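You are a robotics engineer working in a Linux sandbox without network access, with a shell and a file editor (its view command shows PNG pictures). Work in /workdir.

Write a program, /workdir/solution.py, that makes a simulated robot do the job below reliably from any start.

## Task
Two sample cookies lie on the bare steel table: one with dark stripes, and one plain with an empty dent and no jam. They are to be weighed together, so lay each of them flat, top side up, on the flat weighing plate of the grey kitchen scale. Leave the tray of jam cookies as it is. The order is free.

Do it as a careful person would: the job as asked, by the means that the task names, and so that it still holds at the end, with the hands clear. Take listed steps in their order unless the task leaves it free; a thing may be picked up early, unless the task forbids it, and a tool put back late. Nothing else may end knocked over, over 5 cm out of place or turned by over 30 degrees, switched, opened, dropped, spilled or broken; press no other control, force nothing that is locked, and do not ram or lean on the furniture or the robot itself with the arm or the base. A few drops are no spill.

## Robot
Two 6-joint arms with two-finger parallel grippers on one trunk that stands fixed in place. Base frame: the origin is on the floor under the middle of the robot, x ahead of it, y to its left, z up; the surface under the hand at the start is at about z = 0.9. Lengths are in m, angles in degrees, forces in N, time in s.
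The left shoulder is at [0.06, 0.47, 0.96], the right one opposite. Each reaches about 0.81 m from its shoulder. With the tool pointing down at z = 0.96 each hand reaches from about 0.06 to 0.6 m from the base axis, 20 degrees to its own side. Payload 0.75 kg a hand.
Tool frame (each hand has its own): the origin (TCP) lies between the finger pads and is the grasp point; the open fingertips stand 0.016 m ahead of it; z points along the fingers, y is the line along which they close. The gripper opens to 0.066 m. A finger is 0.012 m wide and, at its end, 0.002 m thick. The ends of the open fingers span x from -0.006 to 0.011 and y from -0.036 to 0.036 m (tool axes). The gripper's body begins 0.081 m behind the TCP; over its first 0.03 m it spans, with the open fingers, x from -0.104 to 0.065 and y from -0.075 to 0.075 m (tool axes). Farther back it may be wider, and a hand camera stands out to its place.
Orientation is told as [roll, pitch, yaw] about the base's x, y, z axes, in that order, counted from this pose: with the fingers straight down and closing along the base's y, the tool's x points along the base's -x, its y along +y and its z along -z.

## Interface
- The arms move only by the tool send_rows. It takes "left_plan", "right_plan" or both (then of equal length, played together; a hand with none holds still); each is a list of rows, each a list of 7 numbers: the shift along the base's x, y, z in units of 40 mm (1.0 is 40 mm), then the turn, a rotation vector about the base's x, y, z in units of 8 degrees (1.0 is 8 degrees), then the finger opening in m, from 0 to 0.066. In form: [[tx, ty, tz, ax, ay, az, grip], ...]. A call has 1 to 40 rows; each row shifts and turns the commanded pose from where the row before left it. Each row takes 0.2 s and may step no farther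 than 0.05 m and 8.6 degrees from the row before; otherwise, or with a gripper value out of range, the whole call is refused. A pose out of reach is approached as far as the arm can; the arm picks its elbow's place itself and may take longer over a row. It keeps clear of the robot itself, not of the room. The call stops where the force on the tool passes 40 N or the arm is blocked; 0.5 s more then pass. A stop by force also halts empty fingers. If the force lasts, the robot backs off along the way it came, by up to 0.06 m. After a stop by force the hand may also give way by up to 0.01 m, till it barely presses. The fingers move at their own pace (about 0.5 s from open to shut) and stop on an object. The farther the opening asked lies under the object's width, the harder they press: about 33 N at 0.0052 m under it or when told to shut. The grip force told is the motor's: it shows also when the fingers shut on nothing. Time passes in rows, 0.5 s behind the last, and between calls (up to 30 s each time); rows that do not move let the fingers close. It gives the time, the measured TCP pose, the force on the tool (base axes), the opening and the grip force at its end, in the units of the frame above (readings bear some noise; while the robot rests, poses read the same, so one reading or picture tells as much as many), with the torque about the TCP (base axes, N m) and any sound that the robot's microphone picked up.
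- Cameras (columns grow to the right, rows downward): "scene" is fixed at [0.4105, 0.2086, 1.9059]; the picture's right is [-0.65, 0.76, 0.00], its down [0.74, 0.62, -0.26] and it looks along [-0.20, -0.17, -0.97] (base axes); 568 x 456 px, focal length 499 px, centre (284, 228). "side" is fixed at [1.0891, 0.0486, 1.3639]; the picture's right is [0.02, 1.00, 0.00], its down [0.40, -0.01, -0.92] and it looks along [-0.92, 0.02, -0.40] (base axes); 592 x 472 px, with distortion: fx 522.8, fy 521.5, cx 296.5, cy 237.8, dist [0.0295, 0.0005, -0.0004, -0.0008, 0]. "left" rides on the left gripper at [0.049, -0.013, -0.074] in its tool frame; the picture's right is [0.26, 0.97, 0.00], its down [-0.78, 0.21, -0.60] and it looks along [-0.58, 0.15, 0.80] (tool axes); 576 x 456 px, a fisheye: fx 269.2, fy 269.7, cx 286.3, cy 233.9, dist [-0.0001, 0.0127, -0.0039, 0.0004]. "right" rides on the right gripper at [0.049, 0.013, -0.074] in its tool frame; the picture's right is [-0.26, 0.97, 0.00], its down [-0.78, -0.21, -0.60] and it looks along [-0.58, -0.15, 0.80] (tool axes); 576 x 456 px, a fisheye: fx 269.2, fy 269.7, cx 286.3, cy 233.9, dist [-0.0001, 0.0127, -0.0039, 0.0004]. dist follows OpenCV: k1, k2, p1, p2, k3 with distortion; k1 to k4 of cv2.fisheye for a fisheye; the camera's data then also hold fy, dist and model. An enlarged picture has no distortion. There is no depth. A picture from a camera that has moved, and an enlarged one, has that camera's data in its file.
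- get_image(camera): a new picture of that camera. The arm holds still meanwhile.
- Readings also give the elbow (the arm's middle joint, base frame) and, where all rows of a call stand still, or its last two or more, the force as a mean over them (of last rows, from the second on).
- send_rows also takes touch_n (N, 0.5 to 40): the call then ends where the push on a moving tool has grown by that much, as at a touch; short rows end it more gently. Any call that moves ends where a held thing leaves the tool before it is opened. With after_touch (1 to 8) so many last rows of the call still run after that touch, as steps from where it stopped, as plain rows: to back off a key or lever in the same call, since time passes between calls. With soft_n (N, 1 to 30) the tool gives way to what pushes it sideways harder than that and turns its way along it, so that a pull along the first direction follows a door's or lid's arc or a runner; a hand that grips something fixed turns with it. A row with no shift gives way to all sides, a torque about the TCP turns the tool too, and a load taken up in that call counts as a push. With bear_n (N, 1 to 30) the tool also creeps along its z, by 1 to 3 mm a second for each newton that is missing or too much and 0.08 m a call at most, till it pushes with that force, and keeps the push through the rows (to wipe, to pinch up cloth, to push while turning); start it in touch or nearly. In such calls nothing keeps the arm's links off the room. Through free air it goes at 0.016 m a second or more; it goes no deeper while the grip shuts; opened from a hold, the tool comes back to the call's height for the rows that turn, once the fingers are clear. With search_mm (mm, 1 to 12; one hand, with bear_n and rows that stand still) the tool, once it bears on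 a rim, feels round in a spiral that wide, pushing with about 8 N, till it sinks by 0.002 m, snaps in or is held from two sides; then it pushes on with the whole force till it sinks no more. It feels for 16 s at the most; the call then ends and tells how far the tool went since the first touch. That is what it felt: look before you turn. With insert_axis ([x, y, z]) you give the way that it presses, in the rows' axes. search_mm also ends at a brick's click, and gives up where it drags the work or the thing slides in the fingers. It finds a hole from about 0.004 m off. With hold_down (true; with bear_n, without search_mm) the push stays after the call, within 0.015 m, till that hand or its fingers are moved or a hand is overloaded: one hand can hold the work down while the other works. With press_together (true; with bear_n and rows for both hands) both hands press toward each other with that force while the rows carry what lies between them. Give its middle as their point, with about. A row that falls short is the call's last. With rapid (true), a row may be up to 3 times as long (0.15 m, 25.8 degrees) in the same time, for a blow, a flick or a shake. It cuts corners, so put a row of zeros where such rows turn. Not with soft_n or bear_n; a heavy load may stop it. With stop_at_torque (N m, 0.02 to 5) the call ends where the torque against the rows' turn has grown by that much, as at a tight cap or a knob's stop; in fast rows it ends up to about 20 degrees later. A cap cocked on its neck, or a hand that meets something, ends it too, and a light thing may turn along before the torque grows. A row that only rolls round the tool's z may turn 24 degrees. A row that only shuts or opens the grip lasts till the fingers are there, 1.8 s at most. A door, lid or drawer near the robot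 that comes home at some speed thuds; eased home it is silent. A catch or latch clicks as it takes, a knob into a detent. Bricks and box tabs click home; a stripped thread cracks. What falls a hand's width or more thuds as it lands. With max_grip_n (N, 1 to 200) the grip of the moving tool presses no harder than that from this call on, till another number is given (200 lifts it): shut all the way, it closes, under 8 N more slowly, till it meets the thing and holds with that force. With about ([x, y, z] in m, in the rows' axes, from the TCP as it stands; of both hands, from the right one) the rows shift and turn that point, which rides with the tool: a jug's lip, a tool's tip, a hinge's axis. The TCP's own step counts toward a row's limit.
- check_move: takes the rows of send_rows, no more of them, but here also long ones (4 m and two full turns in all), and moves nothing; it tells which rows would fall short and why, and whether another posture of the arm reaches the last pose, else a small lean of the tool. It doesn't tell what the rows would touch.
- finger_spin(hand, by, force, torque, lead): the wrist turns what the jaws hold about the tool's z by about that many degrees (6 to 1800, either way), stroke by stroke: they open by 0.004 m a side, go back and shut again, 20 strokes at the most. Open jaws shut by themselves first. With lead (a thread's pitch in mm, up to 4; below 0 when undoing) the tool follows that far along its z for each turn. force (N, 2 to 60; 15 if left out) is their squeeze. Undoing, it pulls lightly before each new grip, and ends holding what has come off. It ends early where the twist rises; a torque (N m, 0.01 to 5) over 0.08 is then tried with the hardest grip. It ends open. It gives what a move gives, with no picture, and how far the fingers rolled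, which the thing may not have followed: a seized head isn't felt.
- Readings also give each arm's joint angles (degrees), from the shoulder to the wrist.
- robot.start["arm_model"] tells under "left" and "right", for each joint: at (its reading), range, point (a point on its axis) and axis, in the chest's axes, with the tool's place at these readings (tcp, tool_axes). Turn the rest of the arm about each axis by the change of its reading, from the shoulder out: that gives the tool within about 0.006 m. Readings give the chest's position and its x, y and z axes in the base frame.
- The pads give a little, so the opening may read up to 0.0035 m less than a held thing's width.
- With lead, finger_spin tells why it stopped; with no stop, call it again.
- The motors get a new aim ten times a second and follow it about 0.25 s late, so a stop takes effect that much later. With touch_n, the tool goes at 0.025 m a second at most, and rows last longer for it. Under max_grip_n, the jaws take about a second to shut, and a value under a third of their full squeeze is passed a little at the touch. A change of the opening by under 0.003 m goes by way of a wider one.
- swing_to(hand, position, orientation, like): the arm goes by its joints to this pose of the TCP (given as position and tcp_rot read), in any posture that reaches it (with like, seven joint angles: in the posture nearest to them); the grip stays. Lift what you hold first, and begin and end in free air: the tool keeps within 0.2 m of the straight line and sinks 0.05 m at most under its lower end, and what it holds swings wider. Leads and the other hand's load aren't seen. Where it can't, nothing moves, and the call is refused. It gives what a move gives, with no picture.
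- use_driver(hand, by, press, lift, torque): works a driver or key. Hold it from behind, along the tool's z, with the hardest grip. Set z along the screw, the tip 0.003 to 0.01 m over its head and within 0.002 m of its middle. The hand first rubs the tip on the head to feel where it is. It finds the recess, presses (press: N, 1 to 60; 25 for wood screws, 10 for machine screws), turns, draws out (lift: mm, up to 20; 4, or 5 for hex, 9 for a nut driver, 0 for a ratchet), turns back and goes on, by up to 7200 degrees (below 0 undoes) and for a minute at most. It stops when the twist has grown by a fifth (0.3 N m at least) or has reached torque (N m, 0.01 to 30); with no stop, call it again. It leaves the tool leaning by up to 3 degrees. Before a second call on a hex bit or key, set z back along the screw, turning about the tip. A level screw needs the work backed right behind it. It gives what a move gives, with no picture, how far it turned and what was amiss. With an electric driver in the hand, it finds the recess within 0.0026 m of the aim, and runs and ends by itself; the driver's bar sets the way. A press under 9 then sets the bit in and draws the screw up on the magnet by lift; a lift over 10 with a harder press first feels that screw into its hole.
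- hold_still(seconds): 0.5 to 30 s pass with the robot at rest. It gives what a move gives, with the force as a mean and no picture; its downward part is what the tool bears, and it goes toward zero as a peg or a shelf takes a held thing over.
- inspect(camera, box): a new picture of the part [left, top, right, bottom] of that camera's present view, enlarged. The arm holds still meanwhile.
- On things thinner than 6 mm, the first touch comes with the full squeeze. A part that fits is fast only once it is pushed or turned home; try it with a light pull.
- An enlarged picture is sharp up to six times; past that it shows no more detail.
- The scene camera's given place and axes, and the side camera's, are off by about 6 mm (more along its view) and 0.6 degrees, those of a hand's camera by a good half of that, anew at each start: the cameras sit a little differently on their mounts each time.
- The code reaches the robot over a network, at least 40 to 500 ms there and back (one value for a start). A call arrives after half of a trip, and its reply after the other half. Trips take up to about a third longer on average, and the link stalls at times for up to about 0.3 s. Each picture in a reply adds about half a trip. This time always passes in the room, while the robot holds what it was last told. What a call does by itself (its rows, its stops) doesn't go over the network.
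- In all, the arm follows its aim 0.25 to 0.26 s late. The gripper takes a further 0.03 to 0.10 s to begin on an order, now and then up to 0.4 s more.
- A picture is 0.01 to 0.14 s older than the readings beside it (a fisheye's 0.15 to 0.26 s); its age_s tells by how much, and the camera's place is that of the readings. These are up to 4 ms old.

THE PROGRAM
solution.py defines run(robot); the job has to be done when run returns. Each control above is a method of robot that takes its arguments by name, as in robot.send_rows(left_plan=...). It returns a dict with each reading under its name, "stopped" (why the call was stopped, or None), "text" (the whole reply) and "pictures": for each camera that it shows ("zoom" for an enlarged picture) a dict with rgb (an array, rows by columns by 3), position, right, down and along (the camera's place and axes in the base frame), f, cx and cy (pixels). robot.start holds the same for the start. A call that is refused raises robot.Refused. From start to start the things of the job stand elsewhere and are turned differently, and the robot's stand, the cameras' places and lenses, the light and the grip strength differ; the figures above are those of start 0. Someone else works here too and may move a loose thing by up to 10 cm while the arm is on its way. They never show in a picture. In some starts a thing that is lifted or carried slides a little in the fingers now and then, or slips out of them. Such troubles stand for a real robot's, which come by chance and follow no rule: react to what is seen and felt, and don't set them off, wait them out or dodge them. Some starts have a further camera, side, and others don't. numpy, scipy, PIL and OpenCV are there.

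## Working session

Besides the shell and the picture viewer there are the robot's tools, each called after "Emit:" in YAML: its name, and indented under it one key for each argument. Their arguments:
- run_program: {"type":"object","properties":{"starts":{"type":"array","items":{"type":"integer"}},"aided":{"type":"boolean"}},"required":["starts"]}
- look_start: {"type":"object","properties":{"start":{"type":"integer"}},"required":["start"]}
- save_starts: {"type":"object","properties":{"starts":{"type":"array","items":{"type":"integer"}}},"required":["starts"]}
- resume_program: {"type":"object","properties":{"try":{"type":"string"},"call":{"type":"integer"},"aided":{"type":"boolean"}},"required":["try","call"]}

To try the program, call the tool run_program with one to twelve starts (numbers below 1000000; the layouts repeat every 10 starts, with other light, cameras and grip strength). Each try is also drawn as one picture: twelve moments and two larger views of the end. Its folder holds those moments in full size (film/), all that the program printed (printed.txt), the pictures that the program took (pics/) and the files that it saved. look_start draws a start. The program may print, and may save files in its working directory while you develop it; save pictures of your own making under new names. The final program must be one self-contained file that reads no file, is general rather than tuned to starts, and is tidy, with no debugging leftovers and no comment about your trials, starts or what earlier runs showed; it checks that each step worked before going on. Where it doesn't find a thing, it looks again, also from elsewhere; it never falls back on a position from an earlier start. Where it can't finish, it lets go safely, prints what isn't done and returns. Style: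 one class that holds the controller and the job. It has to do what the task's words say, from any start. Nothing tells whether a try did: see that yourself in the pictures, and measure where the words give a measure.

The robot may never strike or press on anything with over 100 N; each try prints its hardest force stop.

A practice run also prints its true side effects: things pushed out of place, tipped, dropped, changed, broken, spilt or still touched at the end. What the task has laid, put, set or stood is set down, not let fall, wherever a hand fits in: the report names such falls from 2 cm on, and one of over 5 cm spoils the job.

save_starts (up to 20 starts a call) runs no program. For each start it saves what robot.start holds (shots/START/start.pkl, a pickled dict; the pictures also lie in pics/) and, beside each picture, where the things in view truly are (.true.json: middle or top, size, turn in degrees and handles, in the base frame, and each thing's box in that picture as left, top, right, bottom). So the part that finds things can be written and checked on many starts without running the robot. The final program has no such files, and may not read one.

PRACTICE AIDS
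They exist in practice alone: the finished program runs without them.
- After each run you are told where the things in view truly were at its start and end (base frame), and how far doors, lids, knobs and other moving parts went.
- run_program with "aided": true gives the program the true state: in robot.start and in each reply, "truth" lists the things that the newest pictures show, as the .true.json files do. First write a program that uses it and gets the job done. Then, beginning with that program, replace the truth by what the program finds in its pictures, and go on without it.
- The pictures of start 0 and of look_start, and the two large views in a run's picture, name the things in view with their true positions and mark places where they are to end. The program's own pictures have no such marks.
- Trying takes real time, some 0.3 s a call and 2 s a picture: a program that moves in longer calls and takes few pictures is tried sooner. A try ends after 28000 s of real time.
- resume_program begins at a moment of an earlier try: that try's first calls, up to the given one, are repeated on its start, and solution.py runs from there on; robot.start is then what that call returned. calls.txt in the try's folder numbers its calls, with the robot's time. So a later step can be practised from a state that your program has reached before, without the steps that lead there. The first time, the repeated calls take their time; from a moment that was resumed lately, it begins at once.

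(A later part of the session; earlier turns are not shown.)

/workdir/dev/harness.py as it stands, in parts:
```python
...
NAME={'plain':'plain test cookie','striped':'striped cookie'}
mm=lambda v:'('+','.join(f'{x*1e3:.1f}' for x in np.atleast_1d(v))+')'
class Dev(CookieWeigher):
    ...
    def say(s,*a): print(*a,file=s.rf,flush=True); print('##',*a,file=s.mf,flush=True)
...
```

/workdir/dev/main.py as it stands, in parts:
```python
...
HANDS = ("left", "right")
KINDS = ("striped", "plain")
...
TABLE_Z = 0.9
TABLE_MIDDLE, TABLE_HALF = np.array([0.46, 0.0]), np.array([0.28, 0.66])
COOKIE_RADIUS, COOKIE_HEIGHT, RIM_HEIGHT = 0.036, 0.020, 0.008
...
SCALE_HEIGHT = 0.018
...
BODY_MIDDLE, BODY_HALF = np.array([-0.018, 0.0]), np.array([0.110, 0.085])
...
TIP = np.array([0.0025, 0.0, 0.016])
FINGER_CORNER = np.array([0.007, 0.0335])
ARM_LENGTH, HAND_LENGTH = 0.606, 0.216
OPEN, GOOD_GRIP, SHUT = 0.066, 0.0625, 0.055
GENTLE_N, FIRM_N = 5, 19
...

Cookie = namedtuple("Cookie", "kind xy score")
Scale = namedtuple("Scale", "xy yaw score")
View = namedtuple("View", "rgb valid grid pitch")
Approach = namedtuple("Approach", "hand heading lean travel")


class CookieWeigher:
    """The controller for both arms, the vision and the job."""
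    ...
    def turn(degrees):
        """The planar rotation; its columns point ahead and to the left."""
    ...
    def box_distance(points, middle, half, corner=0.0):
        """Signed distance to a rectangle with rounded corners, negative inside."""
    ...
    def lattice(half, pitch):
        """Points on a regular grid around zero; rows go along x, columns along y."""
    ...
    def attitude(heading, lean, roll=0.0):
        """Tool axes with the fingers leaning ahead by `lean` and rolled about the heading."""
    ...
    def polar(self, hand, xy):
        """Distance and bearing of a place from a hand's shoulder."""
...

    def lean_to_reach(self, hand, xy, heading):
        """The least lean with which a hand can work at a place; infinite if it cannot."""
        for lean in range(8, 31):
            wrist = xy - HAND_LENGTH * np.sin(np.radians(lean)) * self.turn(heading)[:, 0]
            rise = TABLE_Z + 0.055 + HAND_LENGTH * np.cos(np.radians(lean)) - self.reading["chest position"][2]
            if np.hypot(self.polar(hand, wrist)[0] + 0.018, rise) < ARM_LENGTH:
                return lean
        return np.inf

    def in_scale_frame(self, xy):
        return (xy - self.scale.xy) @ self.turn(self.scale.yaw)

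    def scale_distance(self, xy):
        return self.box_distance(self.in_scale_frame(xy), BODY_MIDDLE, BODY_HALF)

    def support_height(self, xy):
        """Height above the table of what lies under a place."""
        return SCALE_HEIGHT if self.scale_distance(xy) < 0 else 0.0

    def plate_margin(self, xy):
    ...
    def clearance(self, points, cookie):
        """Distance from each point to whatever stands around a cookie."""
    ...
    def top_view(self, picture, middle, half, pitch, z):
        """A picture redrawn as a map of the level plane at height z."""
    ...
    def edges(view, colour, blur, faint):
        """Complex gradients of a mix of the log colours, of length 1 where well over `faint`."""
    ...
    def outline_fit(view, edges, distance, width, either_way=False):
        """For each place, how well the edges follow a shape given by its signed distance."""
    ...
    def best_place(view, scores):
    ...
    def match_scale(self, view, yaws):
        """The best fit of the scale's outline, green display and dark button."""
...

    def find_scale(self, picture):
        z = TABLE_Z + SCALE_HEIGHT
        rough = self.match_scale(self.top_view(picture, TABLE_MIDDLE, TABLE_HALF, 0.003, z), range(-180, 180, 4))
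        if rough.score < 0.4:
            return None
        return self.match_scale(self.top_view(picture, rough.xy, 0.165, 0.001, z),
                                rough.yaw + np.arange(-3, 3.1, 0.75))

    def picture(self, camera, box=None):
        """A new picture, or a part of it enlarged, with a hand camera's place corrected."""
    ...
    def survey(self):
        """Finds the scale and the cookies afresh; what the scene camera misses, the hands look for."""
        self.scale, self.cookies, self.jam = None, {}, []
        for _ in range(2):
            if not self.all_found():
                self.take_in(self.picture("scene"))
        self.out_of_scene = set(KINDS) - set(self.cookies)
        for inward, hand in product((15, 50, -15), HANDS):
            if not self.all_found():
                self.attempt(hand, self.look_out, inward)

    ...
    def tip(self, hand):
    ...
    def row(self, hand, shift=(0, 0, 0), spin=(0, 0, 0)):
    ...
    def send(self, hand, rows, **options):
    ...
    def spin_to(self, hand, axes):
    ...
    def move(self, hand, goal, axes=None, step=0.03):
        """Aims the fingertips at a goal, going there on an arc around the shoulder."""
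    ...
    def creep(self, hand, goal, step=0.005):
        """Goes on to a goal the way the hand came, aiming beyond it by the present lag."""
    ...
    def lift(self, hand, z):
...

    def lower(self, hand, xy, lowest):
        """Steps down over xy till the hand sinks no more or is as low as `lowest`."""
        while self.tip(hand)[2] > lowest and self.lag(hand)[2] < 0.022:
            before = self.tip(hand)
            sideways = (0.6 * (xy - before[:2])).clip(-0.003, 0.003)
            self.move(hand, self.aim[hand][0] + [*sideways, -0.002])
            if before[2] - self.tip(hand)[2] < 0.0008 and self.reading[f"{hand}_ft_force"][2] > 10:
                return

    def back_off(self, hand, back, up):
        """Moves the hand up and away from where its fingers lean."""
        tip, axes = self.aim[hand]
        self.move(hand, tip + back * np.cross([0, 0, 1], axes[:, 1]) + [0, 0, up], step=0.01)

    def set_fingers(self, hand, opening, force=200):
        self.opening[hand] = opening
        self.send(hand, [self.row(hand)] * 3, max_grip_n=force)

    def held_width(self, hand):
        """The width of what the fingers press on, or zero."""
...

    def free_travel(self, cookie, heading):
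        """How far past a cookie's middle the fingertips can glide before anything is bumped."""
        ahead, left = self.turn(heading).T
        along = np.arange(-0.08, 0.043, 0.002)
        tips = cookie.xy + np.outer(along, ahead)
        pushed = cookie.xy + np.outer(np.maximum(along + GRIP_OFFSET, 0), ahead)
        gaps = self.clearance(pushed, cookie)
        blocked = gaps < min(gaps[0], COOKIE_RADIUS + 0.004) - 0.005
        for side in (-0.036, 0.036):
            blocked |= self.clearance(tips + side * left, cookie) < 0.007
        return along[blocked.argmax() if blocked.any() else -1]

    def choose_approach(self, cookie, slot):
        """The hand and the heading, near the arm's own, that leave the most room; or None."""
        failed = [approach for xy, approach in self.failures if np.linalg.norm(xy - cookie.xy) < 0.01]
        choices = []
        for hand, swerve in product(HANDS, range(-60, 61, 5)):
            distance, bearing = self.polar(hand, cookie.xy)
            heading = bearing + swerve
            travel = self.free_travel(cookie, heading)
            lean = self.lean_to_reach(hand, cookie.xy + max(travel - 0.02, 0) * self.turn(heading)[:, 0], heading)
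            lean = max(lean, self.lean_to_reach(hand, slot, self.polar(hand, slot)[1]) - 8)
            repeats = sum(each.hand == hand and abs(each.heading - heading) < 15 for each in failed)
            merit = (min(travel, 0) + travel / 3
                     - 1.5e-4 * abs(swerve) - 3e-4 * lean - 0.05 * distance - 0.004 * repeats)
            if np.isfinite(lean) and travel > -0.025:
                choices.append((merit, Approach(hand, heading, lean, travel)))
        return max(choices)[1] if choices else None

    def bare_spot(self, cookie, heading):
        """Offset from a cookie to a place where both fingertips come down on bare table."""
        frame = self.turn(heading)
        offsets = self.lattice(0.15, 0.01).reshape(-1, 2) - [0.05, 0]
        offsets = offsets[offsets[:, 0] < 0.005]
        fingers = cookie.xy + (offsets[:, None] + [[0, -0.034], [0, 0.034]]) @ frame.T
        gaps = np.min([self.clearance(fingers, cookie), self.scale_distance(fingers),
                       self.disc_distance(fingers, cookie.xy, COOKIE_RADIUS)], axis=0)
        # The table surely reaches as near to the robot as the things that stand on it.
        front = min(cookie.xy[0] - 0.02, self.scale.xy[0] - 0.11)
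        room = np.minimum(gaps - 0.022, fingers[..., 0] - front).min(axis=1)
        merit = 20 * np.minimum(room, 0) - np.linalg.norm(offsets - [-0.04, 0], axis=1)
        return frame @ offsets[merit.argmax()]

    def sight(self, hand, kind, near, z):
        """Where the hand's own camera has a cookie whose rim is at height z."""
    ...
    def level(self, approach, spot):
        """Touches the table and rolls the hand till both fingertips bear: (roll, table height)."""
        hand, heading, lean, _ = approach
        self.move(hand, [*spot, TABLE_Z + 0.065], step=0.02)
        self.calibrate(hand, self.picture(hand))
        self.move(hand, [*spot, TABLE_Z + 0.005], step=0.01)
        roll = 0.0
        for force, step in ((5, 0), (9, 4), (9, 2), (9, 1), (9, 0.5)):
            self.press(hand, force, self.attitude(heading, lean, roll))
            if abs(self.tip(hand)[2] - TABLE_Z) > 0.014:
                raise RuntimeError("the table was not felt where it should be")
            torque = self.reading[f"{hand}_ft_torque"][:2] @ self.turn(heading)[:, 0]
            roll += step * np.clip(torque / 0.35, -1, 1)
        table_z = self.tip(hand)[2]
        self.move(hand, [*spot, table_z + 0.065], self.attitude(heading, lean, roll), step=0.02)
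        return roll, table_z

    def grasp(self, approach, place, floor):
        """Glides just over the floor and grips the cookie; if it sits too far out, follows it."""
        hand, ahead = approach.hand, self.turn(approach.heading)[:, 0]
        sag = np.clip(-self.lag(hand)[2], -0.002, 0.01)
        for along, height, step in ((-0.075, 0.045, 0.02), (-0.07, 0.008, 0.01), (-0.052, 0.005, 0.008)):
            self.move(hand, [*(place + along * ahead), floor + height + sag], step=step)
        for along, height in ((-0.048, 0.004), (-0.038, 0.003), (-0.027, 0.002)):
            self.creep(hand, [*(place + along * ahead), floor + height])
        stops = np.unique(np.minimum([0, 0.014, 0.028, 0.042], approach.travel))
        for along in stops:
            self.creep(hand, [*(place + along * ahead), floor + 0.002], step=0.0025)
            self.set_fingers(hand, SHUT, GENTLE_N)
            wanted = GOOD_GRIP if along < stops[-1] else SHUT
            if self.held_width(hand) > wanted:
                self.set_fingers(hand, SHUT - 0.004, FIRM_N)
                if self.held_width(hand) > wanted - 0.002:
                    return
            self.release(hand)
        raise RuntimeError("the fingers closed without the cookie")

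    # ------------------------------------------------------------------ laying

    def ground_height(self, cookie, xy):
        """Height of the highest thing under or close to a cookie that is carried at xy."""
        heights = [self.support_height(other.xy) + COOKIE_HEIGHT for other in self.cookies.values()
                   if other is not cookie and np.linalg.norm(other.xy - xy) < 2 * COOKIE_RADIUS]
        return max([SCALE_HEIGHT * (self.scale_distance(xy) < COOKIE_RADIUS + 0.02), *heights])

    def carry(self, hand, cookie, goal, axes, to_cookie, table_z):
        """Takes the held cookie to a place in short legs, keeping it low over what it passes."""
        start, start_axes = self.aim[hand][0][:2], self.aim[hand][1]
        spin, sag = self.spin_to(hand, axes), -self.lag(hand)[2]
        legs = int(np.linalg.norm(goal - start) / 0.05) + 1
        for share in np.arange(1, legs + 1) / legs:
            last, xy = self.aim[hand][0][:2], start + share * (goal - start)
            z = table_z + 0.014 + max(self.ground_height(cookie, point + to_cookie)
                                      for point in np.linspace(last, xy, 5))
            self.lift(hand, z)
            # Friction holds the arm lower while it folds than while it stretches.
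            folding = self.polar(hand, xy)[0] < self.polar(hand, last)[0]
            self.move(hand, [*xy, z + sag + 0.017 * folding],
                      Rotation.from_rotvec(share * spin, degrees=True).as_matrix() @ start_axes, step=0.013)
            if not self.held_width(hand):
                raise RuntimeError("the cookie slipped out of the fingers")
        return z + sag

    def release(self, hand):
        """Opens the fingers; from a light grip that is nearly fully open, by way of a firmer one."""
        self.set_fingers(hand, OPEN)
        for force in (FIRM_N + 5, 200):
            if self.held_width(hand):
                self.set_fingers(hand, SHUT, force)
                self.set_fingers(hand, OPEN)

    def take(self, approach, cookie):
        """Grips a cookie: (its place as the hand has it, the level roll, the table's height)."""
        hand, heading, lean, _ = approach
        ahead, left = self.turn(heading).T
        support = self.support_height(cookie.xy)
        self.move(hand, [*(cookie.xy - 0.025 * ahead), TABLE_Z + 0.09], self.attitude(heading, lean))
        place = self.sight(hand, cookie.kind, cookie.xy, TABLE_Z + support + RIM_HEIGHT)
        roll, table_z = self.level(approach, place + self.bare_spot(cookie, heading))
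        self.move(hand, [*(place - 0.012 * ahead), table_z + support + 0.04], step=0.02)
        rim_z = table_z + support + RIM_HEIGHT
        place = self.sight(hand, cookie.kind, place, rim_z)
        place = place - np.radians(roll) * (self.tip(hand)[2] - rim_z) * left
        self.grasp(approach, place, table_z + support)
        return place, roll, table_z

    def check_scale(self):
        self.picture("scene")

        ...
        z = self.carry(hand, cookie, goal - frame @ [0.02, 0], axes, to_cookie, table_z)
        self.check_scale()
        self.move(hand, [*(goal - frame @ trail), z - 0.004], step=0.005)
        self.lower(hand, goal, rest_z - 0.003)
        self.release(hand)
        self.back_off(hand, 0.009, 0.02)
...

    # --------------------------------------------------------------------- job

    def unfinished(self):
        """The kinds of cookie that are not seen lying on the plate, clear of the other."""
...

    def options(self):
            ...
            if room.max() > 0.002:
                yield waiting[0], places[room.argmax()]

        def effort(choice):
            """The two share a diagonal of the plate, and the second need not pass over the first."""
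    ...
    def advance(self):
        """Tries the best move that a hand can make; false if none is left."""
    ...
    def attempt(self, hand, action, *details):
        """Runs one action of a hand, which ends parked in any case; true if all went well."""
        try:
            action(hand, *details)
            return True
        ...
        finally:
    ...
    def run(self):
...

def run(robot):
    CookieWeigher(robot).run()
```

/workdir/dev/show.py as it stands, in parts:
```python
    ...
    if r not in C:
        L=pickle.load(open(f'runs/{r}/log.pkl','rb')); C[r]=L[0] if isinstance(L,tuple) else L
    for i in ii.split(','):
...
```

```bash
cd /workdir && cat > dev/t7.py <<'EOF'
import pickle,glob,sys,time,subprocess; sys.path.insert(0,'dev')
from main import *
W=CookieWeigher.__new__(CookieWeigher); H=[]
for r in sorted(glob.glob(sys.argv[1])):
    L,_=pickle.load(open(r+'/log.pkl','rb'))
    for i,e in enumerate(L):
        if e['tag'] and e['tag'][0]=='held' and e['cam']=='scene':
            sc=Scale(*e['tag'][3]); v=W.top_view(e['pic'],sc.xy,0.26,0.002,0.918); H.append(f'{r[5:]}:{i}')
            f=W.match_scale(v,[sc.yaw])
            local=W.lattice(0.16,v.pitch)@W.turn(sc.yaw)
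            s=W.outline_fit(v,W.edges(v,[0,1,0],0.7*v.pitch,8),W.box_distance(local,BODY_MIDDLE,BODY_HALF,0.02),v.pitch,True)
            d=np.linalg.norm(v.grid-sc.xy,axis=-1)
            print(r[9:],e['tag'][1][0],f'full {f.score:.2f}',((f.xy-sc.xy)*1e3).round(),f'outline {s[d<0.005].max():.2f} elsewhere {s[(d>0.02)&(d<0.12)].max():.2f}',((W.best_place(v,s*(d<0.12))-sc.xy)*1e3).round())
subprocess.run(['python3','dev/show.py','dev/v_a1.png','4','350',*H[::2][:8]])
EOF
python3 dev/t7.py 'runs/020_*'
```

```text
start13 l full 0.59 [0. 0.] outline 0.49 elsewhere 0.43 [-2.  2.]
start13 r full 0.18 [ 260. -200.] outline 0.41 elsewhere 0.36 [-4. -2.]
start13 r full 0.28 [-2.  0.] outline 0.42 elsewhere 0.37 [-2. -2.]
start13 r full 0.18 [44.  2.] outline 0.40 elsewhere 0.35 [-2. -2.]
start13 r full 0.25 [-2. 16.] outline 0.42 elsewhere 0.35 [-4. -2.]
start14 r full 0.62 [0. 0.] outline 0.51 elsewhere 0.42 [2. 2.]
start14 l full 0.42 [0. 0.] outline 0.47 elsewhere 0.44 [4. 0.]
start24 r full 0.44 [-2. -2.] outline 0.59 elsewhere 0.42 [0. 0.]
start24 l full 0.62 [0. 0.] outline 0.57 elsewhere 0.46 [0. 0.]
start25 l full 0.62 [0. 0.] outline 0.48 elsewhere 0.36 [ 0. -2.]
start25 r full 0.35 [-2. -2.] outline 0.50 elsewhere 0.39 [0. 0.]
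start26 l full 0.54 [0. 0.] outline 0.50 elsewhere 0.43 [2. 2.]
start26 r full 0.53 [2. 2.] outline 0.66 elsewhere 0.51 [2. 0.]
start27 r full 0.62 [0. 0.] outline 0.45 elsewhere 0.39 [0. 0.]
start27 l full 0.56 [0. 0.] outline 0.42 elsewhere 0.47 [38.  0.]
```

View /workdir/dev/v_a1.png

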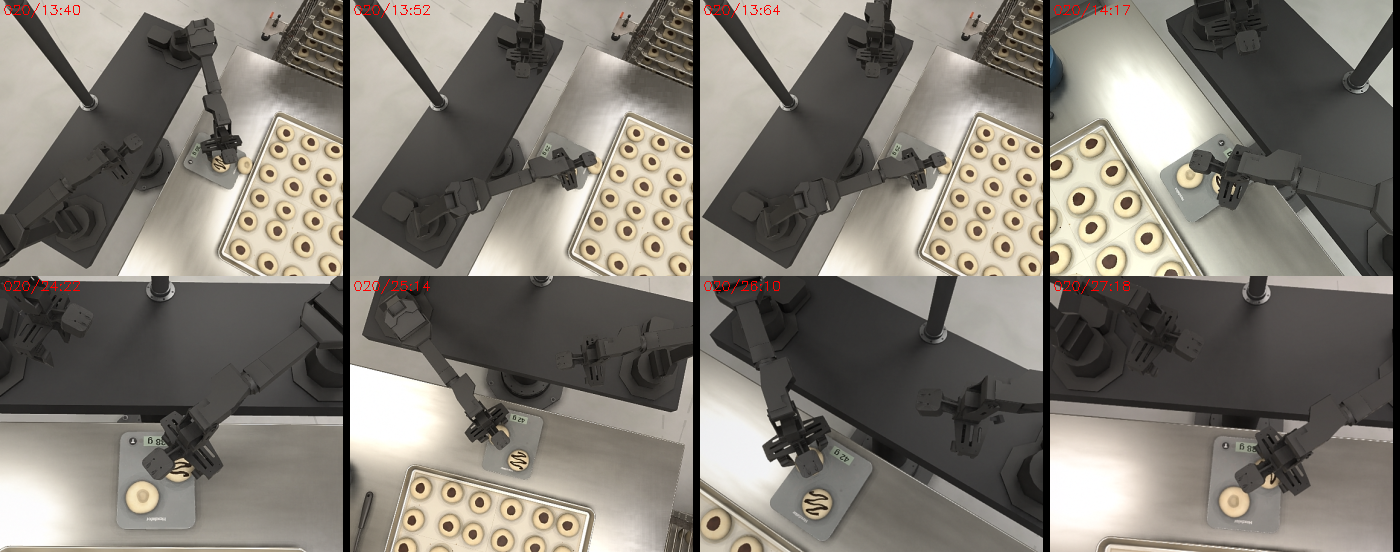

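```bash
cd /workdir && cat > dev/ed.py <<'EOF'
class Ed:
    def __init__(s,p): s.p=p; s.s=open(p).read()
    def swap(s,a,b,new):
        i=s.s.index(a); j=s.s.index(b,i); s.s=s.s[:i]+new+s.s[j:]
    def rep(s,a,b):
        assert s.s.count(a)==1,(s.s.count(a),a); s.s=s.s.replace(a,b)
    def save(s): open(s.p,'w').write(s.s); compile(s.s,s.p,'exec')
EOF
cp dev/main.py dev/main_v3.py; PYTHONPATH=dev python3 - <<'EOF'
from ed import Ed
e=Ed('dev/main.py')
e.swap('OPEN, GOOD_GRIP','Cookie = named','''OPEN, SHUT = 0.066, 0.055
GENTLE_N, FIRM_N = 5, 19
GRIP_OFFSET = 0.014
ROUNDS = 16

''')
e.rep('FINGER_CORNER = np.array([0.007, 0.0335])\n','FINGER_CORNER = np.array([0.007, 0.0335])\nLEANS = range(-8, 31, 2)\n')
e.rep('"hand heading lean travel")\n','"hand heading lean travel opening")\nGrip = namedtuple("Grip", "hand lean roll table_z trail to_scene")\n')
e.swap('    def lean_to_reach','    def in_scale_frame','''    def spare_reach(self, hand, xy, heading, lean):
        """How much farther than to a place the arm can stretch and still work well."""
        wrist = xy - HAND_LENGTH * np.sin(np.radians(lean)) * self.turn(heading)[:, 0]
        rise = TABLE_Z + 0.055 + HAND_LENGTH * np.cos(np.radians(lean)) - self.reading["chest position"][2]
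        return ARM_LENGTH - np.hypot(self.polar(hand, wrist)[0] + 0.018, rise)

    def lean_to_reach(self, hand, xy, heading):
        """The least lean, which grips best, at which a hand reaches a place; else infinity."""
        return next((lean for lean in LEANS if self.spare_reach(hand, xy, heading, lean) > 0), np.inf)

''')
e.rep('''        return SCALE_HEIGHT if self.scale_distance(xy) < 0 else 0.0
''','''        return SCALE_HEIGHT if self.scale_distance(xy) < -0.003 else 0.0

    def leans_on_scale(self, cookie):
        return not self.support_height(cookie.xy) and self.scale_distance(cookie.xy) < COOKIE_RADIUS - 0.003
''')
e.rep('return self.box_distance(self.in_scale_frame(xy), BODY_MIDDLE, BODY_HALF)','return self.box_distance(self.in_scale_frame(xy), BODY_MIDDLE, BODY_HALF)')
e.swap('    def lower','    def back_off','''    def lower(self, hand, xy, lowest):
        """Steps down over xy till the hand is as low as `lowest` or sinks no more."""
        heights = [np.inf] * 3 + [self.tip(hand)[2]]
        while heights[-1] > lowest and self.lag(hand)[2] < 0.022:
            if heights[-4] - heights[-1] < 0.0015 and self.reading[f"{hand}_ft_force"][2] > 10:
                return
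            sideways = (0.6 * (xy - self.tip(hand)[:2])).clip(-0.003, 0.003)
            self.move(hand, self.aim[hand][0] + [*sideways, -0.002])
            heights.append(self.tip(hand)[2])

''')
e.swap('    def free_travel','    def bare_spot','''    def free_travel(self, cookie, heading):
        """How far past a cookie's middle the fingertips can glide without bumping or dropping it."""
        ahead, left = self.turn(heading).T
        along = np.arange(-0.08, 0.043, 0.002)
        tips = cookie.xy + np.outer(along, ahead)
        pushed = cookie.xy + np.outer(np.maximum(along + GRIP_OFFSET, 0), ahead)
        gaps = self.clearance(pushed, cookie)
        blocked = gaps < min(gaps[0], COOKIE_RADIUS + 0.004) - 0.005
        if self.support_height(cookie.xy):
            blocked |= self.scale_distance(pushed) > max(self.scale_distance(cookie.xy) + 0.003, -0.022)
        for side in (-0.036, 0.036):
            blocked |= self.clearance(tips + side * left, cookie) < 0.007
        return along[blocked.argmax() if blocked.any() else -1]

    def choose_approach(self, cookie, slot):
        """The hand and the heading that leave room and need little lean or swerve; or None."""
        failed = [approach for xy, approach in self.failures if np.linalg.norm(xy - cookie.xy) < 0.01]
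        # A tilted cookie is narrower, and would jam in fully open fingers once it lies flat.
        tilted = self.leans_on_scale(cookie)
        choices = []
        for hand, swerve in product(HANDS, range(-90, 91, 5)):
            distance, bearing = self.polar(hand, cookie.xy)
            heading = bearing + swerve
            ahead, left = self.turn(heading).T
            lean = max(self.lean_to_reach(hand, cookie.xy + 0.004 * ahead, heading),
                       self.lean_to_reach(hand, slot, self.polar(hand, slot)[1]) - 20)
            travel = self.free_travel(cookie, heading)
            if lean == np.inf or travel < -0.02:
                continue
            travel = min(travel, 0.01 + self.spare_reach(hand, cookie.xy, heading, lean))
            askew = tilted * np.ptp(self.scale_distance(cookie.xy + np.outer([-0.015, 0.015], left)))
            repeats = sum(each.hand == hand and abs(each.heading - heading) < 15 for each in failed)
            cost = askew + 2e-4 * abs(swerve) + 7e-4 * lean + 0.05 * distance + 0.005 * repeats
            choices.append((min(travel, 0) + min(travel, 0.02) / 3 - cost,
                            Approach(hand, heading, lean, travel, OPEN - 0.003 * tilted)))
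        return max(choices)[1] if choices else None

''')
e.rep('''        hand, heading, lean, _ = approach
        self.move(hand, [*spot, TABLE_Z + 0.065]''','''        hand, heading, lean = approach[:3]
        self.move(hand, [*spot, TABLE_Z + 0.065]''')
e.swap('    def grasp','    # ------------------------------------------------------------------ laying','''    def grasp(self, approach, place, floor):
        """Glides just over the floor and grips the cookie; if it sits too far out, follows it."""
        hand, heading, lean, travel, opening = approach
        ahead = self.turn(heading)[:, 0]
        # Leaning fingers meet the rim higher up, where it slopes and a hard squeeze pops it out.
        skim = floor + np.interp(lean, [0, 12], [0.002, 0.0005])
        squeeze = np.interp(lean, [4, 14], [FIRM_N, FIRM_N - 5])
        sag = np.clip(-self.lag(hand)[2], -0.002, 0.01)
        self.opening[hand] = opening
        for along, height, step in ((-0.075, 0.045, 0.02), (-0.07, 0.008, 0.01), (-0.052, 0.005, 0.008)):
            self.move(hand, [*(place + along * ahead), floor + height + sag], step=step)
        for along, height in ((-0.048, 0.002), (-0.038, 0.001), (-0.027, 0)):
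            self.creep(hand, [*(place + along * ahead), skim + height])
        stops = np.unique(np.minimum([-0.002, 0.012, 0.026, 0.04], travel))
        for along in stops:
            self.opening[hand] = opening
            self.creep(hand, [*(place + along * ahead), skim], step=0.0025)
            self.set_fingers(hand, SHUT, GENTLE_N)
            wanted = opening - 0.0035 if along < stops[-1] else SHUT
            if self.held_width(hand) > wanted:
                self.set_fingers(hand, SHUT - 0.004, squeeze)
                if self.held_width(hand) > wanted - 0.002:
                    return
            self.release(hand)
        raise RuntimeError("the fingers closed without the cookie")

    def take(self, approach, cookie):
        """Levels the hand beside a cookie, sights it from close by and grips it."""
        hand, heading, lean = approach[:3]
        ahead, left = self.turn(heading).T
        support = self.support_height(cookie.xy)
        rim = support + RIM_HEIGHT + SCALE_HEIGHT / 2 * self.leans_on_scale(cookie)
        self.move(hand, [*(cookie.xy - 0.025 * ahead), TABLE_Z + 0.08], self.attitude(heading, lean))
        place = self.sight(hand, cookie.kind, cookie.xy, TABLE_Z + rim)
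        roll, table_z = self.level(approach, place + self.bare_spot(cookie, heading))
        self.move(hand, [*(place - 0.012 * ahead), table_z + rim + 0.032], step=0.02)
        place = self.sight(hand, cookie.kind, place, table_z + rim)
        place = place - np.radians(roll) * (self.tip(hand)[2] - table_z - rim) * left
        self.grasp(approach, place, table_z + support)
        lag = self.lag(hand)
        trail = np.r_[lag[:2] @ self.turn(self.polar(hand, place)[1]), lag[2]]
        to_scene = np.zeros(2) if cookie.kind in self.out_of_scene else cookie.xy - place
        return Grip(hand, lean, roll, table_z, trail, to_scene)

''')
e.swap('    def carry','    def release','''    def carry(self, grip, cookie, goal, heading, lean):
        """Takes the held cookie to a place in short legs, keeping it low over what it passes."""
        hand = grip.hand
        start, start_axes = self.aim[hand][0][:2], self.aim[hand][1]
        spin = self.spin_to(hand, self.attitude(heading, lean, grip.roll))
        to_cookie = grip.to_scene + GRIP_OFFSET * self.turn(heading)[:, 0]
        legs = int(np.linalg.norm(goal - start) / 0.05) + 1
        for share in np.arange(1, legs + 1) / legs:
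            last, xy = self.aim[hand][0][:2], start + share * (goal - start)
            ground = max(self.ground_height(cookie, point + to_cookie) for point in np.linspace(last, xy, 5))
            dip = (COOKIE_RADIUS - GRIP_OFFSET) * np.radians(share * (lean - grip.lean))
            z = grip.table_z + ground + dip + 0.012
            self.lift(hand, z)
            # Friction holds the arm lower while it folds than while it stretches.
            folding = self.polar(hand, xy)[0] < self.polar(hand, last)[0]
            self.move(hand, [*xy, z - grip.trail[2] + 0.017 * folding],
                      Rotation.from_rotvec(share * spin, degrees=True).as_matrix() @ start_axes, step=0.013)
            if not self.held_width(hand):
                raise RuntimeError("the cookie slipped out of the fingers")
        return z

''')
i=e.s.index('    def take(',e.s.index('    def release')); j=e.s.index('    # --------------------------------------------------------------------- job')
e.s=e.s[:i]+'''    def lay(self, grip, cookie, slot):
        """Brings the held cookie to its place, sets it down and lets go."""
        hand, heading = grip.hand, self.polar(grip.hand, slot)[1]
        frame, lean = self.turn(heading), max(grip.lean, self.lean_to_reach(hand, slot, heading))
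        if lean == np.inf:
            raise RuntimeError("the scale is out of reach")
        goal = slot - grip.to_scene - frame @ [GRIP_OFFSET, 0]
        z = self.carry(grip, cookie, goal - frame @ [0.02, 0], heading, lean)
        seen = self.find_scale(self.picture("scene"), self.scale.yaw + np.arange(-40, 41, 4))
        if seen and np.linalg.norm(seen.xy - self.scale.xy) > 0.008:
            slot = seen.xy + self.turn(seen.yaw) @ self.in_scale_frame(slot)
            self.scale = seen
            self.lay(grip, cookie, slot)
            return
        self.move(hand, [*(goal - frame @ grip.trail[:2]), z - grip.trail[2] - 0.004], step=0.005)
        heel = FINGER_CORNER[0] * np.radians(abs(lean) - abs(grip.lean))
        self.lower(hand, goal, grip.table_z + self.support_height(slot) + heel + 0.001)
        self.release(hand)
        self.back_off(hand, 0.009, 0.02)
        self.back_off(hand, 0.006, 0.045)

    def transfer(self, approach, cookie, slot):
        self.lay(self.take(approach, cookie), cookie, slot)

'''+e.s[j:]
e.swap('    def find_scale','        if rough.score < 0.4','''    def find_scale(self, picture, yaws=range(-180, 180, 4)):
        z = TABLE_Z + SCALE_HEIGHT
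        rough = self.match_scale(self.top_view(picture, TABLE_MIDDLE, TABLE_HALF, 0.003, z), yaws)
''')
e.rep('''                yield waiting[0], places[room.argmax()]
''','''                yield waiting[0], places[room.argmax()]
                return
''')
e.rep('action(hand, *details)','action(*details)')
e.rep('self.attempt(hand, self.look_out, inward)','self.attempt(hand, self.look_out, hand, inward)')
e.rep('''self.opening[hand] = opening
        self.send(hand, [self.row(hand)] * 3, max_grip_n=force)''','''self.opening[hand] = opening
        self.send(hand, [self.row(hand)] * 3, max_grip_n=float(force))''')
e.save()
e=Ed('dev/harness.py')
e.swap('    def check_scale','def run(robot)','''    def tilt(s): return s.robot.truth.get(NAME[s.c.kind],{}).get('tilt')
    def lower(s,h,xy,lowest):
        n=s.robot.n; super().lower(h,xy,lowest); n=s.robot.n-n; s.robot.tag=('low',)
        if s.robot.truth: s.picture(h)
        s.say(f'  lower {n} steps, off {mm((s.tip(h)[:2]-xy)@s.turn(s.polar(h,xy)[1]))} z {mm(s.tip(h)[2]-lowest)} Fz',s.reading[h+'_ft_force'][2],'tilt',s.tilt(),'w',s.reading[h+'_width'])
    def transfer(s,a,c,slot):
        s.c=c; s.h=a.hand
        try: super().transfer(a,c,slot); s.say('  laid for',mm(s.in_scale_frame(slot)))
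        except Exception as e: s.say('  FAIL call',s.robot.n,c.kind,str(e)[:70]); raise
''')
e.save()
EOF
cat > dev/e9.py <<'EOF'

def run(robot):
    d=Dev(robot); rng=np.random.default_rng(int(abs(robot.start['left_position'][0])*1e6)+SEED)
    try:
        d.run()
        for k in range(TESTS):
            if d.unfinished(): break
            kind=KINDS[k%2]; c=d.cookies[kind]; sg=np.sign(d.in_scale_frame(c.xy)[1]); d.c=c
            loc=np.array([rng.uniform(-0.09,0.06),sg*rng.uniform(0.065,0.122)]); tgt=d.scale.xy+d.turn(d.scale.yaw)@loc
            a=d.choose_approach(c,tgt); d.say('TEST',kind,mm(loc))
            if not a: continue
            def drop():
                g=d.take(a,c); hd=d.polar(a.hand,tgt)[1]
                d.carry(g,c,tgt-g.to_scene-0.012*d.turn(hd)[:,0],hd,max(a.lean,d.lean_to_reach(a.hand,tgt,hd))); d.release(a.hand)
            d.attempt(a.hand,drop); d.survey()
            for _ in range(8):
                if not d.advance(): break
                d.survey()
            d.say('RESULT',d.unfinished())
    except Exception: d.say(traceback.format_exc()); raise
    finally: pickle.dump((d.robot.log,d.ev),open('log.pkl','wb'))
_p=print
def print(*a,**k):
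    if 'file' in k: _p(*a,**k)
TESTS=4; SEED=0
EOF
cat > dev/res.sh <<'EOF'
for r in "$@"; do echo "== $r"; sed 's/: the held.*/ slip/; s/ mount.*//; s/scale ([^|]*//; s/ rel([^)]*) true/ /g; s/stopped in //; s/\.0\([,)]\)/\1/g; s/ roll .* place-true/ err/; s/striped/S/g; s/plain/P/g; s/ steps, off//' runs/$r/res.txt | cut -c1-130; done
EOF
cat dev/main.py dev/harness.py dev/e9.py > solution.py
```

```text
(no output)
```

Emit:
run_program:
  starts: [0,3,8]
  aided: true

```text
start 0: the program ran to its end; ended at 406 s after 304 calls; force stops 0; side effects: none; picture: runs/023_start0/film.png
truly, at the start (base frame, m): striped cookie middle [0.332, 0.397, 0.91], turned -45.0 degrees; kitchen scale pan top [0.408, 0.05, 0.918], turned -90.0 degrees; plain test cookie middle [0.379, -0.228, 0.91], turned 142.0 degrees; kitchen scale tare button middle [0.304, -0.005, 0.919], slid to -0.0 (shut 0.0, open 0.002); kitchen scale middle [0.39, 0.05, 0.909], turned -90.0 degrees; jam cookie middle [0.598, -0.109, 0.913], turned -45.0 degrees; jam cookie middle [0.608, 0.209, 0.913], turned 128.0 degrees; jam cookie middle [0.604, 0.098, 0.913], turned -115.0 degrees; jam cookie middle [0.608, -0.009, 0.913], turned -63.0 degrees; jam cookie middle [0.61, 0.295, 0.912], turned 18.0 degrees; jam cookie middle [0.61, -0.217, 0.913], turned 56.0 degrees; jam cookie middle [0.706, 0.203, 0.913], turned 180.0 degrees
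truly, at the end (base frame, m): striped cookie middle [0.437, 0.074, 0.928], turned 36.0 degrees; kitchen scale pan top [0.407, 0.051, 0.918], turned -90.0 degrees; plain test cookie middle [0.379, 0.023, 0.928], turned 144.0 degrees; kitchen scale tare button middle [0.303, -0.005, 0.919], slid to -0.0 (shut 0.0, open 0.002); kitchen scale middle [0.389, 0.051, 0.909], turned -90.0 degrees
truly, parts that move: kitchen scale tare button slides from 0 (shut) to 2 (open) mm: -0 at the start, -0 to -0 on the way, -0 at the end

start 3: the program ran to its end; ended at 572 s after 369 calls; force stops 0; side effects: none; picture: runs/023_start3/film.png
truly, at the start (base frame, m): striped cookie middle [0.366, 0.32, 0.91], turned 134.0 degrees; kitchen scale pan top [0.458, 0.0, 0.918], turned -90.0 degrees; plain test cookie middle [0.405, -0.325, 0.91], turned 167.0 degrees; kitchen scale tare button middle [0.354, -0.055, 0.919], slid to -0.0 (shut 0.0, open 0.002); kitchen scale middle [0.44, 0.0, 0.909], turned -90.0 degrees; jam cookie middle [0.648, -0.159, 0.913], turned -45.0 degrees; jam cookie middle [0.658, -0.059, 0.913], turned -63.0 degrees; jam cookie middle [0.66, -0.267, 0.913], turned 56.0 degrees; jam cookie middle [0.654, 0.048, 0.913], turned -115.0 degrees; jam cookie middle [0.658, 0.159, 0.913], turned 128.0 degrees; jam cookie middle [0.66, 0.245, 0.912], turned 18.0 degrees
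truly, at the end (base frame, m): striped cookie middle [0.487, -0.01, 0.928], turned -145.0 degrees; kitchen scale pan top [0.456, -0.037, 0.918], turned -92.0 degrees; plain test cookie middle [0.425, -0.044, 0.928], turned -159.0 degrees; kitchen scale tare button middle [0.35, -0.088, 0.919], slid to -0.0 (shut 0.0, open 0.002); kitchen scale middle [0.438, -0.037, 0.909], turned -92.0 degrees
truly, parts that move: kitchen scale tare button slides from 0 (shut) to 2 (open) mm: -0 at the start, -0 to -0 on the way, -0 at the end

start 8: the program ran to its end; ended at 535 s after 319 calls; force stops 0; side effects: none; picture: runs/023_start8/film.png
truly, at the start (base frame, m): striped cookie middle [0.332, 0.22, 0.91], turned -111.0 degrees; kitchen scale pan top [0.408, 0.0, 0.918], turned -90.0 degrees; plain test cookie middle [0.329, -0.181, 0.91], turned 115.0 degrees; kitchen scale tare button middle [0.304, -0.055, 0.919], slid to -0.0 (shut 0.0, open 0.002); kitchen scale middle [0.39, 0.0, 0.909], turned -90.0 degrees; jam cookie middle [0.598, -0.159, 0.913], turned -45.0 degrees; jam cookie middle [0.608, -0.059, 0.913], turned -63.0 degrees; jam cookie middle [0.61, -0.267, 0.913], turned 56.0 degrees; jam cookie middle [0.604, 0.048, 0.913], turned -115.0 degrees; jam cookie middle [0.608, 0.159, 0.913], turned 128.0 degrees; jam cookie middle [0.61, 0.245, 0.912], turned 18.0 degrees; jam cookie middle [0.706, -0.14, 0.913], turned 58.0 degrees; jam cookie middle [0.714, -0.056, 0.913], turned 158.0 degrees; jam cookie middle [0.717, -0.263, 0.913], turned -165.0 degrees
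truly, at the end (base frame, m): striped cookie middle [0.441, 0.036, 0.928], turned -45.0 degrees; kitchen scale pan top [0.408, 0.0, 0.918], turned -90.0 degrees; plain test cookie middle [0.39, -0.02, 0.928], turned 94.0 degrees; kitchen scale tare button middle [0.304, -0.055, 0.919], slid to -0.0 (shut 0.0, open 0.002); kitchen scale middle [0.39, 0.0, 0.909], turned -90.0 degrees
truly, parts that move: kitchen scale tare button slides from 0 (shut) to 2 (open) mm: -0 at the start, -0 to -0 on the way, -0 at the end
```

```bash
cd /workdir && sh dev/res.sh 023_start0 023_start3 023_start8
```

```text
== 023_start0
survey@3 | P 0.90 (-29,-278) t0 | S 0.83 (-76,347) t0
  FAIL call 18 S the S cookie is not under the hand
survey@22 | P 0.90 (-29,-278) t0 | S 0.82 (-71,291) t0
 left S head -24 swerve 0 lean -8 travel (42) err (0.1,-5.7)
  grasp@46 z(1.3) along(-1,0.7) w [65.1, 65.1] 18.6
  lower 5 (0.6,-0.4) z (1.3) Fz 15.7 tilt 0 w 0.064
  laid for (27,30)
survey@68 | P 0.90 (-29,-278) t0 | S 0.88 (31,22) t0
 right P head 39 swerve 0 lean -8 travel (42) err (7.4,9.8)
  grasp@90 z(1.2) along(-0.8,-0.1) w [64.8, 64.6] 18.6
  lower 7 (0.9,-0.1) z (3.3) Fz 15.4 tilt 1 w 0.0596
  laid for (-27,-30)
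survey@114 | S 0.81 (30,22) t0 | P 0.74 (-23,-23) t0
TEST S (-24.2,103.2)
 left S head -81 swerve -35 lean -2 travel (-2) err (7.4,-3)
  grasp@137 z(1.4) along(-1.9,1) w [65.3, 65.2] 18.0
survey@146 | P 0.88 (-28,-28) t0 | S 0.84 (-27,113) t17
 left S head -89 swerve -45 lean -8 travel (-8) err (6.9,-3.9)
  grasp@170 z(3.7) along(-7.9,2.3) w [62.7, 62.4] 18.6
  lower 6 (1.3,-1.6) z (1) Fz 17.4 tilt 19 w 0.0616
  laid for (26,29)
survey@188 | S 0.82 (30,20) t0 | P 0.81 (-28,-28) t0
RESULT []
TEST P (-46.8,-106.6)
survey@195 | S 0.82 (30,20) t0 | P 0.81 (-28,-28) t0
RESULT []
TEST S (-28.8,120)
 left S head -71 swerve -25 lean -2 travel (2) err (4.1,-2.4)
  grasp@217 z(2) along(-0.7,0.3) w [65.4, 65.1] 18.9
survey@226 | P 0.88 (-28,-28) t0 | S 0.81 (-28,113) t18
 left S head -89 swerve -45 lean -8 travel (-8) err (6.9,-3.2)
  grasp@250 z(4.1) along(-9,1.6) w [63, 62.7] 18.4
  FAIL call 251 S row 5 (left hand) slip
survey@255 | P 0.87 (-28,-28) t0 | S 0.83 (-37,77) t0
 left S head -48 swerve 0 lean -8 travel (36) err (3.1,-3.3)
  grasp@279 z(1.3) along(-1.5,-0.9) w [65.4, 64.8] 18.6
  lower 7 (1.4,-0) z (0.5) Fz 16.3 tilt 0 w 0.0648
  laid for (26,29)
survey@297 | S 0.86 (30,23) t0 | P 0.86 (-28,-28) t0
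RESULT []
TEST P (45.5,-89)
survey@304 | S 0.86 (30,23) t0 | P 0.86 (-28,-28) t0
RESULT []
== 023_start3
survey@3 | S 0.87 (-92,320) t0 | P 0.85 (-53,-325) t0
 left S head -25 swerve 0 lean -4 travel (42) err (1.4,-8.6)
  grasp@25 z(2) along(-1.9,0.2) w [65.5, 64.8] 18.6
  lower 7 (1.4,-0.1) z (3) Fz 15.0 tilt 7 w 0.0629
  laid for (27,30)
survey@52 | S 0.86 (27,19) t0 | P 0.84 (-53,-325) t0
 right P head 24 swerve 0 lean -8 travel (42) err (1.4,-0.3)
  grasp@74 z(2.6) along(-0.8,0.3) w [64.4, 63.6] 17.3
  lower 6 (1.4,-0.3) z (0.3) Fz 14.0 tilt 0 w 0.0631
  laid for (-29,-32)
survey@97 | S 0.83 (28,19) t0 | P 0.72 (-22,-31) t0
TEST S (39.7,93.1)
 left S head -66 swerve -20 lean 20 travel (0) err (2.7,-0.3)
  grasp@122 z(0.2) along(0.7,-0.2) w [61.8, 0, 62.2, 61.7] 12.2
survey@131 | P 0.87 (-24,-34) t0 | S 0.78 (40,114) t17
 left S head -88 swerve -50 lean 8 travel (-8) err (7.9,-1.4)
  grasp@153 z(0.9) along(-7.5,2) w [62.8, 62.4] 15.6
  lower 14 (0.8,-1.4) z (1.3) Fz 12.3 tilt 35 w 0.0619
  laid for (29.1,42.3)
survey@184 | S 0.83 (19,18) t0 | P 0.74 (-27,-36) t0
RESULT []
TEST P (-81.5,-69.3)
 right P head 69 swerve 20 lean 4 travel (-8) err (4.5,1.1)
  grasp@206 z(1.5) along(-7.8,-0.6) w [61.5, 60.5] 19.2
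survey@214 | S 0.87 (25,27) t0 | P 0.85 (-72,-65) t3
 right P head 1 swerve -50 lean -8 travel (30.2) err (1,2.8)
  grasp@236 z(1.3) along(-1.5,-0.8) w [65.3, 64.8] 18.5
  lower 9 (0.7,-0.3) z (0.7) Fz 14.7 tilt 2 w 0.0641
  laid for (-26,-30)
survey@256 | S 0.82 (26,27) t0 | P 0.80 (-23,-29) t0
RESULT []
TEST S (-8.5,91.3)
 left S head -57 swerve -10 lean 20 travel (2) err (1.1,-0.2)
  grasp@278 z(0.3) along(-1.2,0.1) w [65.1, 64.9] 12.5
survey@288 | P 0.87 (-23,-29) t0 | S 0.80 (-10,113) t17
 left S head -88 swerve -45 lean -2 travel (-8) err (7.9,-0.7)
  grasp@310 z(1.2) along(-10.2,3.2) w [63.3, 62.6] 18.6
  lower 14 (0.8,0.6) z (2.2) Fz 10.3 tilt 12 w 0.0618
  laid for (24.6,46.8)
survey@340 | S 0.82 (26,19) t0 | P 0.76 (-24,-32) t0
RESULT []
TEST P (-52.5,-108.7)
 right P head 108 swerve 60 lean 4 travel (0) err (2.6,-1)
  grasp@365 z(1) along(0.3,-0.3) w [0, 0, 0, 0.0] 0.1
survey@369 | S 0.83 (31,27) t0 | P 0.74 (-31,-7) t0
RESULT []
== 023_start8
survey@3 | S 0.85 (-76,220) t0 | P 0.84 (-79,-181) t0
 left S head -43 swerve 0 lean -8 travel (42) err (-8,11.6)
  grasp@25 z(1.9) along(-1.9,-0.3) w [65.4, 64.8] 15.9
  lower 5 (-0.3,-0.5) z (-0.1) Fz 5.0 tilt 15 w 0.064
  laid for (27,30)
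survey@46 | S 0.89 (25,31) t0 | P 0.84 (-79,-181) t0
 right P head 48 swerve 0 lean -8 travel (42) err (6,7.5)
  grasp@68 z(1.5) along(-0.7,0.1) w [65.3, 64.5] 17.3
  FAIL call 73 P row 4 (right hand) slip
survey@77 | S 0.89 (25,31) t0 | P 0.88 (-24,-37) t0
TEST S (-28.2,96.3)
 left S head -50 swerve 0 lean 8 travel (19) err (-5.4,11.4)
  grasp@99 z(0.5) along(-0.7,-0.4) w [65.1, 64.5] 16.5
survey@107 | P 0.88 (-24,-37) t0 | S 0.83 (-24,113) t17
 left S head -88 swerve -40 lean -8 travel (-8) err (-10.8,6.6)
  grasp@129 z(2.4) along(-7.4,0.5) w [62.6, 62.1] 16.3
  lower 7 (0.1,-0.7) z (-0.4) Fz 3.7 tilt 37 w 0.0618
  laid for (23,27)
survey@149 | S 0.89 (26,29) t0 | P 0.88 (-24,-37) t0
RESULT []
TEST P (37.7,-97.9)
 right P head 64 swerve 10 lean 0 travel (0) err (9.9,5.1)
  grasp@171 z(1.6) along(-0.3,0.1) w [65.1, 64.9] 16.1
survey@176 | S 0.82 (29,33) t0 | P 0.77 (-16,-21) t0
RESULT []
TEST S (-40.3,93.8)
 left S head -64 swerve -15 lean 8 travel (-2) err (-8.7,8.9)
  grasp@198 z(0.8) along(-1.8,1.4) w [65.2, 64.9] 16.1
survey@207 | P 0.88 (-17,-23) t0 | S 0.85 (-47,114) t17
 left S head -90 swerve -40 lean -8 travel (-8) err (-11,7.3)
  grasp@229 z(3.3) along(-7.1,-0.7) w [62.8, 62.4] 16.2
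  lower 6 (-0.1,0.4) z (-0.6) Fz 5.2 tilt 35 w 0.0621
  laid for (30,33)
survey@249 | S 0.87 (33,36) t0 | P 0.87 (-17,-23) t0
RESULT []
TEST P (-11.7,-75.3)
 right P head 114 swerve 60 lean 4 travel (10) err (9,-3)
  grasp@271 z(1.9) along(-0.5,0.5) w [62.7, 62.1] 16.7
survey@279 | S 0.89 (33,36) t0 | P 0.87 (-9,-72) t0
 right P head 50 swerve 0 lean -6 travel (16.4) err (5.6,7.6)
  grasp@301 z(2.6) along(-1.5,1) w [65.3, 64.9] 17.0
  lower 7 (1.2,0.3) z (2.4) Fz 15.8 tilt 0 w 0.0628
  laid for (-22,-25)
survey@319 | S 0.87 (33,36) t0 | P 0.86 (-18,-20) t0
RESULT []
```

```bash
cd /workdir && m(){ awk -v a=$2 -v b=$3 '$1>=a && $1<=b' runs/$1/moves.txt | cut -d' ' -f1,3- | sed 's/ roll [-0-9.]*//; s/  */ /g' | cut -c1-150; echo; }; m 023_start3 148 165; m 023_start0 189 192; m 023_start3 356 365; grep survey runs/023_start3/res.txt | cut -d'|' -f1 | tr '\n' ';'
```

```text
148 l mv tip (493.6,153.9,6.0) lag (-6.4,0.6,2.5) F [-22. -0. -3.] w 0.0628 0.0
149 l mv tip (494.4,145.1,6.0) lag (-7.2,1.2,2.4) F [-23. -1. -4.] w 0.0628 0.1
150 l mv tip (494.2,132.0,5.9) lag (-7.2,-0.2,3.2) F [-25. -1. -4.] w 0.0628 0.5
151 l mv tip (496.8,114.6,5.6) lag (-6.6,0.9,3.7) F [-26. -0. -3.] w 0.0631 1.0
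152 l grip tip (497.6,113.6,4.9) lag (-5.4,0.6,3.0) F [19. 2. 12.] w 0.0628 6.8
153 l grip tip (497.6,113.6,5.0) lag (-5.4,0.6,3.1) F [-4. 0. 4.] w 0.0624 15.6
154 l mv tip (497.7,112.9,50.2) lag (-4.8,0.1,1.6) F [-29. -1. -8.] w 0.0624 14.9
155 l mv tip (482.0,88.7,19.0) lag (-5.3,12.9,-13.5) F [26. 6. 4.] w 0.0622 15.6
156 l mv tip (473.4,81.3,28.6) lag (-6.7,1.6,-22.1) F [-1. 0. -9.] w 0.0622 14.8
157 l mv tip (473.9,80.8,38.9) lag (-6.0,1.5,-20.4) F [-2. -0. -8.] w 0.0622 14.7
158 l mv tip (453.4,49.2,25.2) lag (-5.5,5.5,-8.9) F [23. 3. 7.] w 0.0624 14.6
160 l mv tip (449.2,43.9,61.7) lag (-4.5,-1.2,-9.3) F [-12. 0. -7.] w 0.0623 16.3
161 l mv tip (443.3,29.1,44.1) lag (-5.6,-2.6,-10.8) F [19. -0. 4.] w 0.062 16.0
163 l mv tip (460.0,9.7,52.5) lag (-5.4,-3.0,1.7) F [-27. -1. -8.] w 0.0621 16.1
164 l mv tip (461.8,11.0,52.1) lag (-5.3,-2.8,3.3) F [-17. -1. -2.] w 0.0621 16.2
165 l mv tip (463.3,11.3,50.6) lag (-4.4,-2.2,3.8) F [ 6. -1. 6.] w 0.0621 16.3

189 l mv tip (348.4,50.2,81.6) lag (-7.4,-1.9,1.6) F [-26. -0. -8.] w 0.066 0.1
192 l mv tip (342.5,-3.7,75.8) lag (0.0,0.0,0.0) F [-11. 2. -1.] w 0.066 0.1

356 r mv tip (444.6,-123.3,25.0) lag (-6.1,-3.2,-1.7) F [-23. 0. -4.] w 0.0661 0.1
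357 r mv tip (447.3,-113.4,22.3) lag (-5.2,-4.5,-1.0) F [-25. -0. -4.] w 0.0661 0.0
358 r mv tip (441.6,-102.6,20.3) lag (-5.5,-3.0,-1.3) F [-25. 0. -5.] w 0.0661 0.0
359 r mv tip (439.8,-93.6,19.4) lag (-5.8,-3.6,-1.5) F [-27. 1. -6.] w 0.0661 0.0
360 r mv tip (432.8,-69.3,19.2) lag (-5.3,-4.2,-1.9) F [-28. 0. -5.] w 0.0661 0.1
361 r grip tip (433.1,-68.5,18.9) lag (-4.5,-3.9,-2.2) F [-27. 0. -5.] w 0.0544 1.0
362 r grip tip (432.4,-68.0,19.1) lag (-4.6,-3.0,-2.0) F [-27. 0. -5.] w 0.0654 0.1
363 r mv tip (432.5,-67.8,19.1) lag (-4.1,-4.3,-2.5) F [-4. -1. 2.] w 0.0654 0.2
364 r grip tip (431.8,-67.2,19.0) lag (-4.1,-3.4,-2.6) F [-9. -1. 1.] w 0.0546 1.4
365 r grip tip (431.4,-66.9,19.1) lag (-4.2,-2.9,-2.5) F [-8. -0. 0.] w 0.0656 0.1

survey@3 scale (460.0,9.0) 0.75 0.73 ;survey@52 scale (460.0,8.0) 0.0 0.72 ;survey@97 scale (460.0,8.0) 0.0 0.73 ;survey@131 scale (460.0,7.0) 0.0 0.72 ;survey@184 scale (457.0,-10.0) 0.75 0.71 ;survey@214 scale (456.0,-12.0) -0.75 0.66 ;survey@256 scale (457.0,-12.0) 0.0 0.73 ;survey@288 scale (457.0,-12.0) 0.0 0.71 ;survey@340 scale (458.0,-31.0) -2.5 0.72 ;survey@369 scale (458.0,-30.0) -2.5 0.72 ;
```

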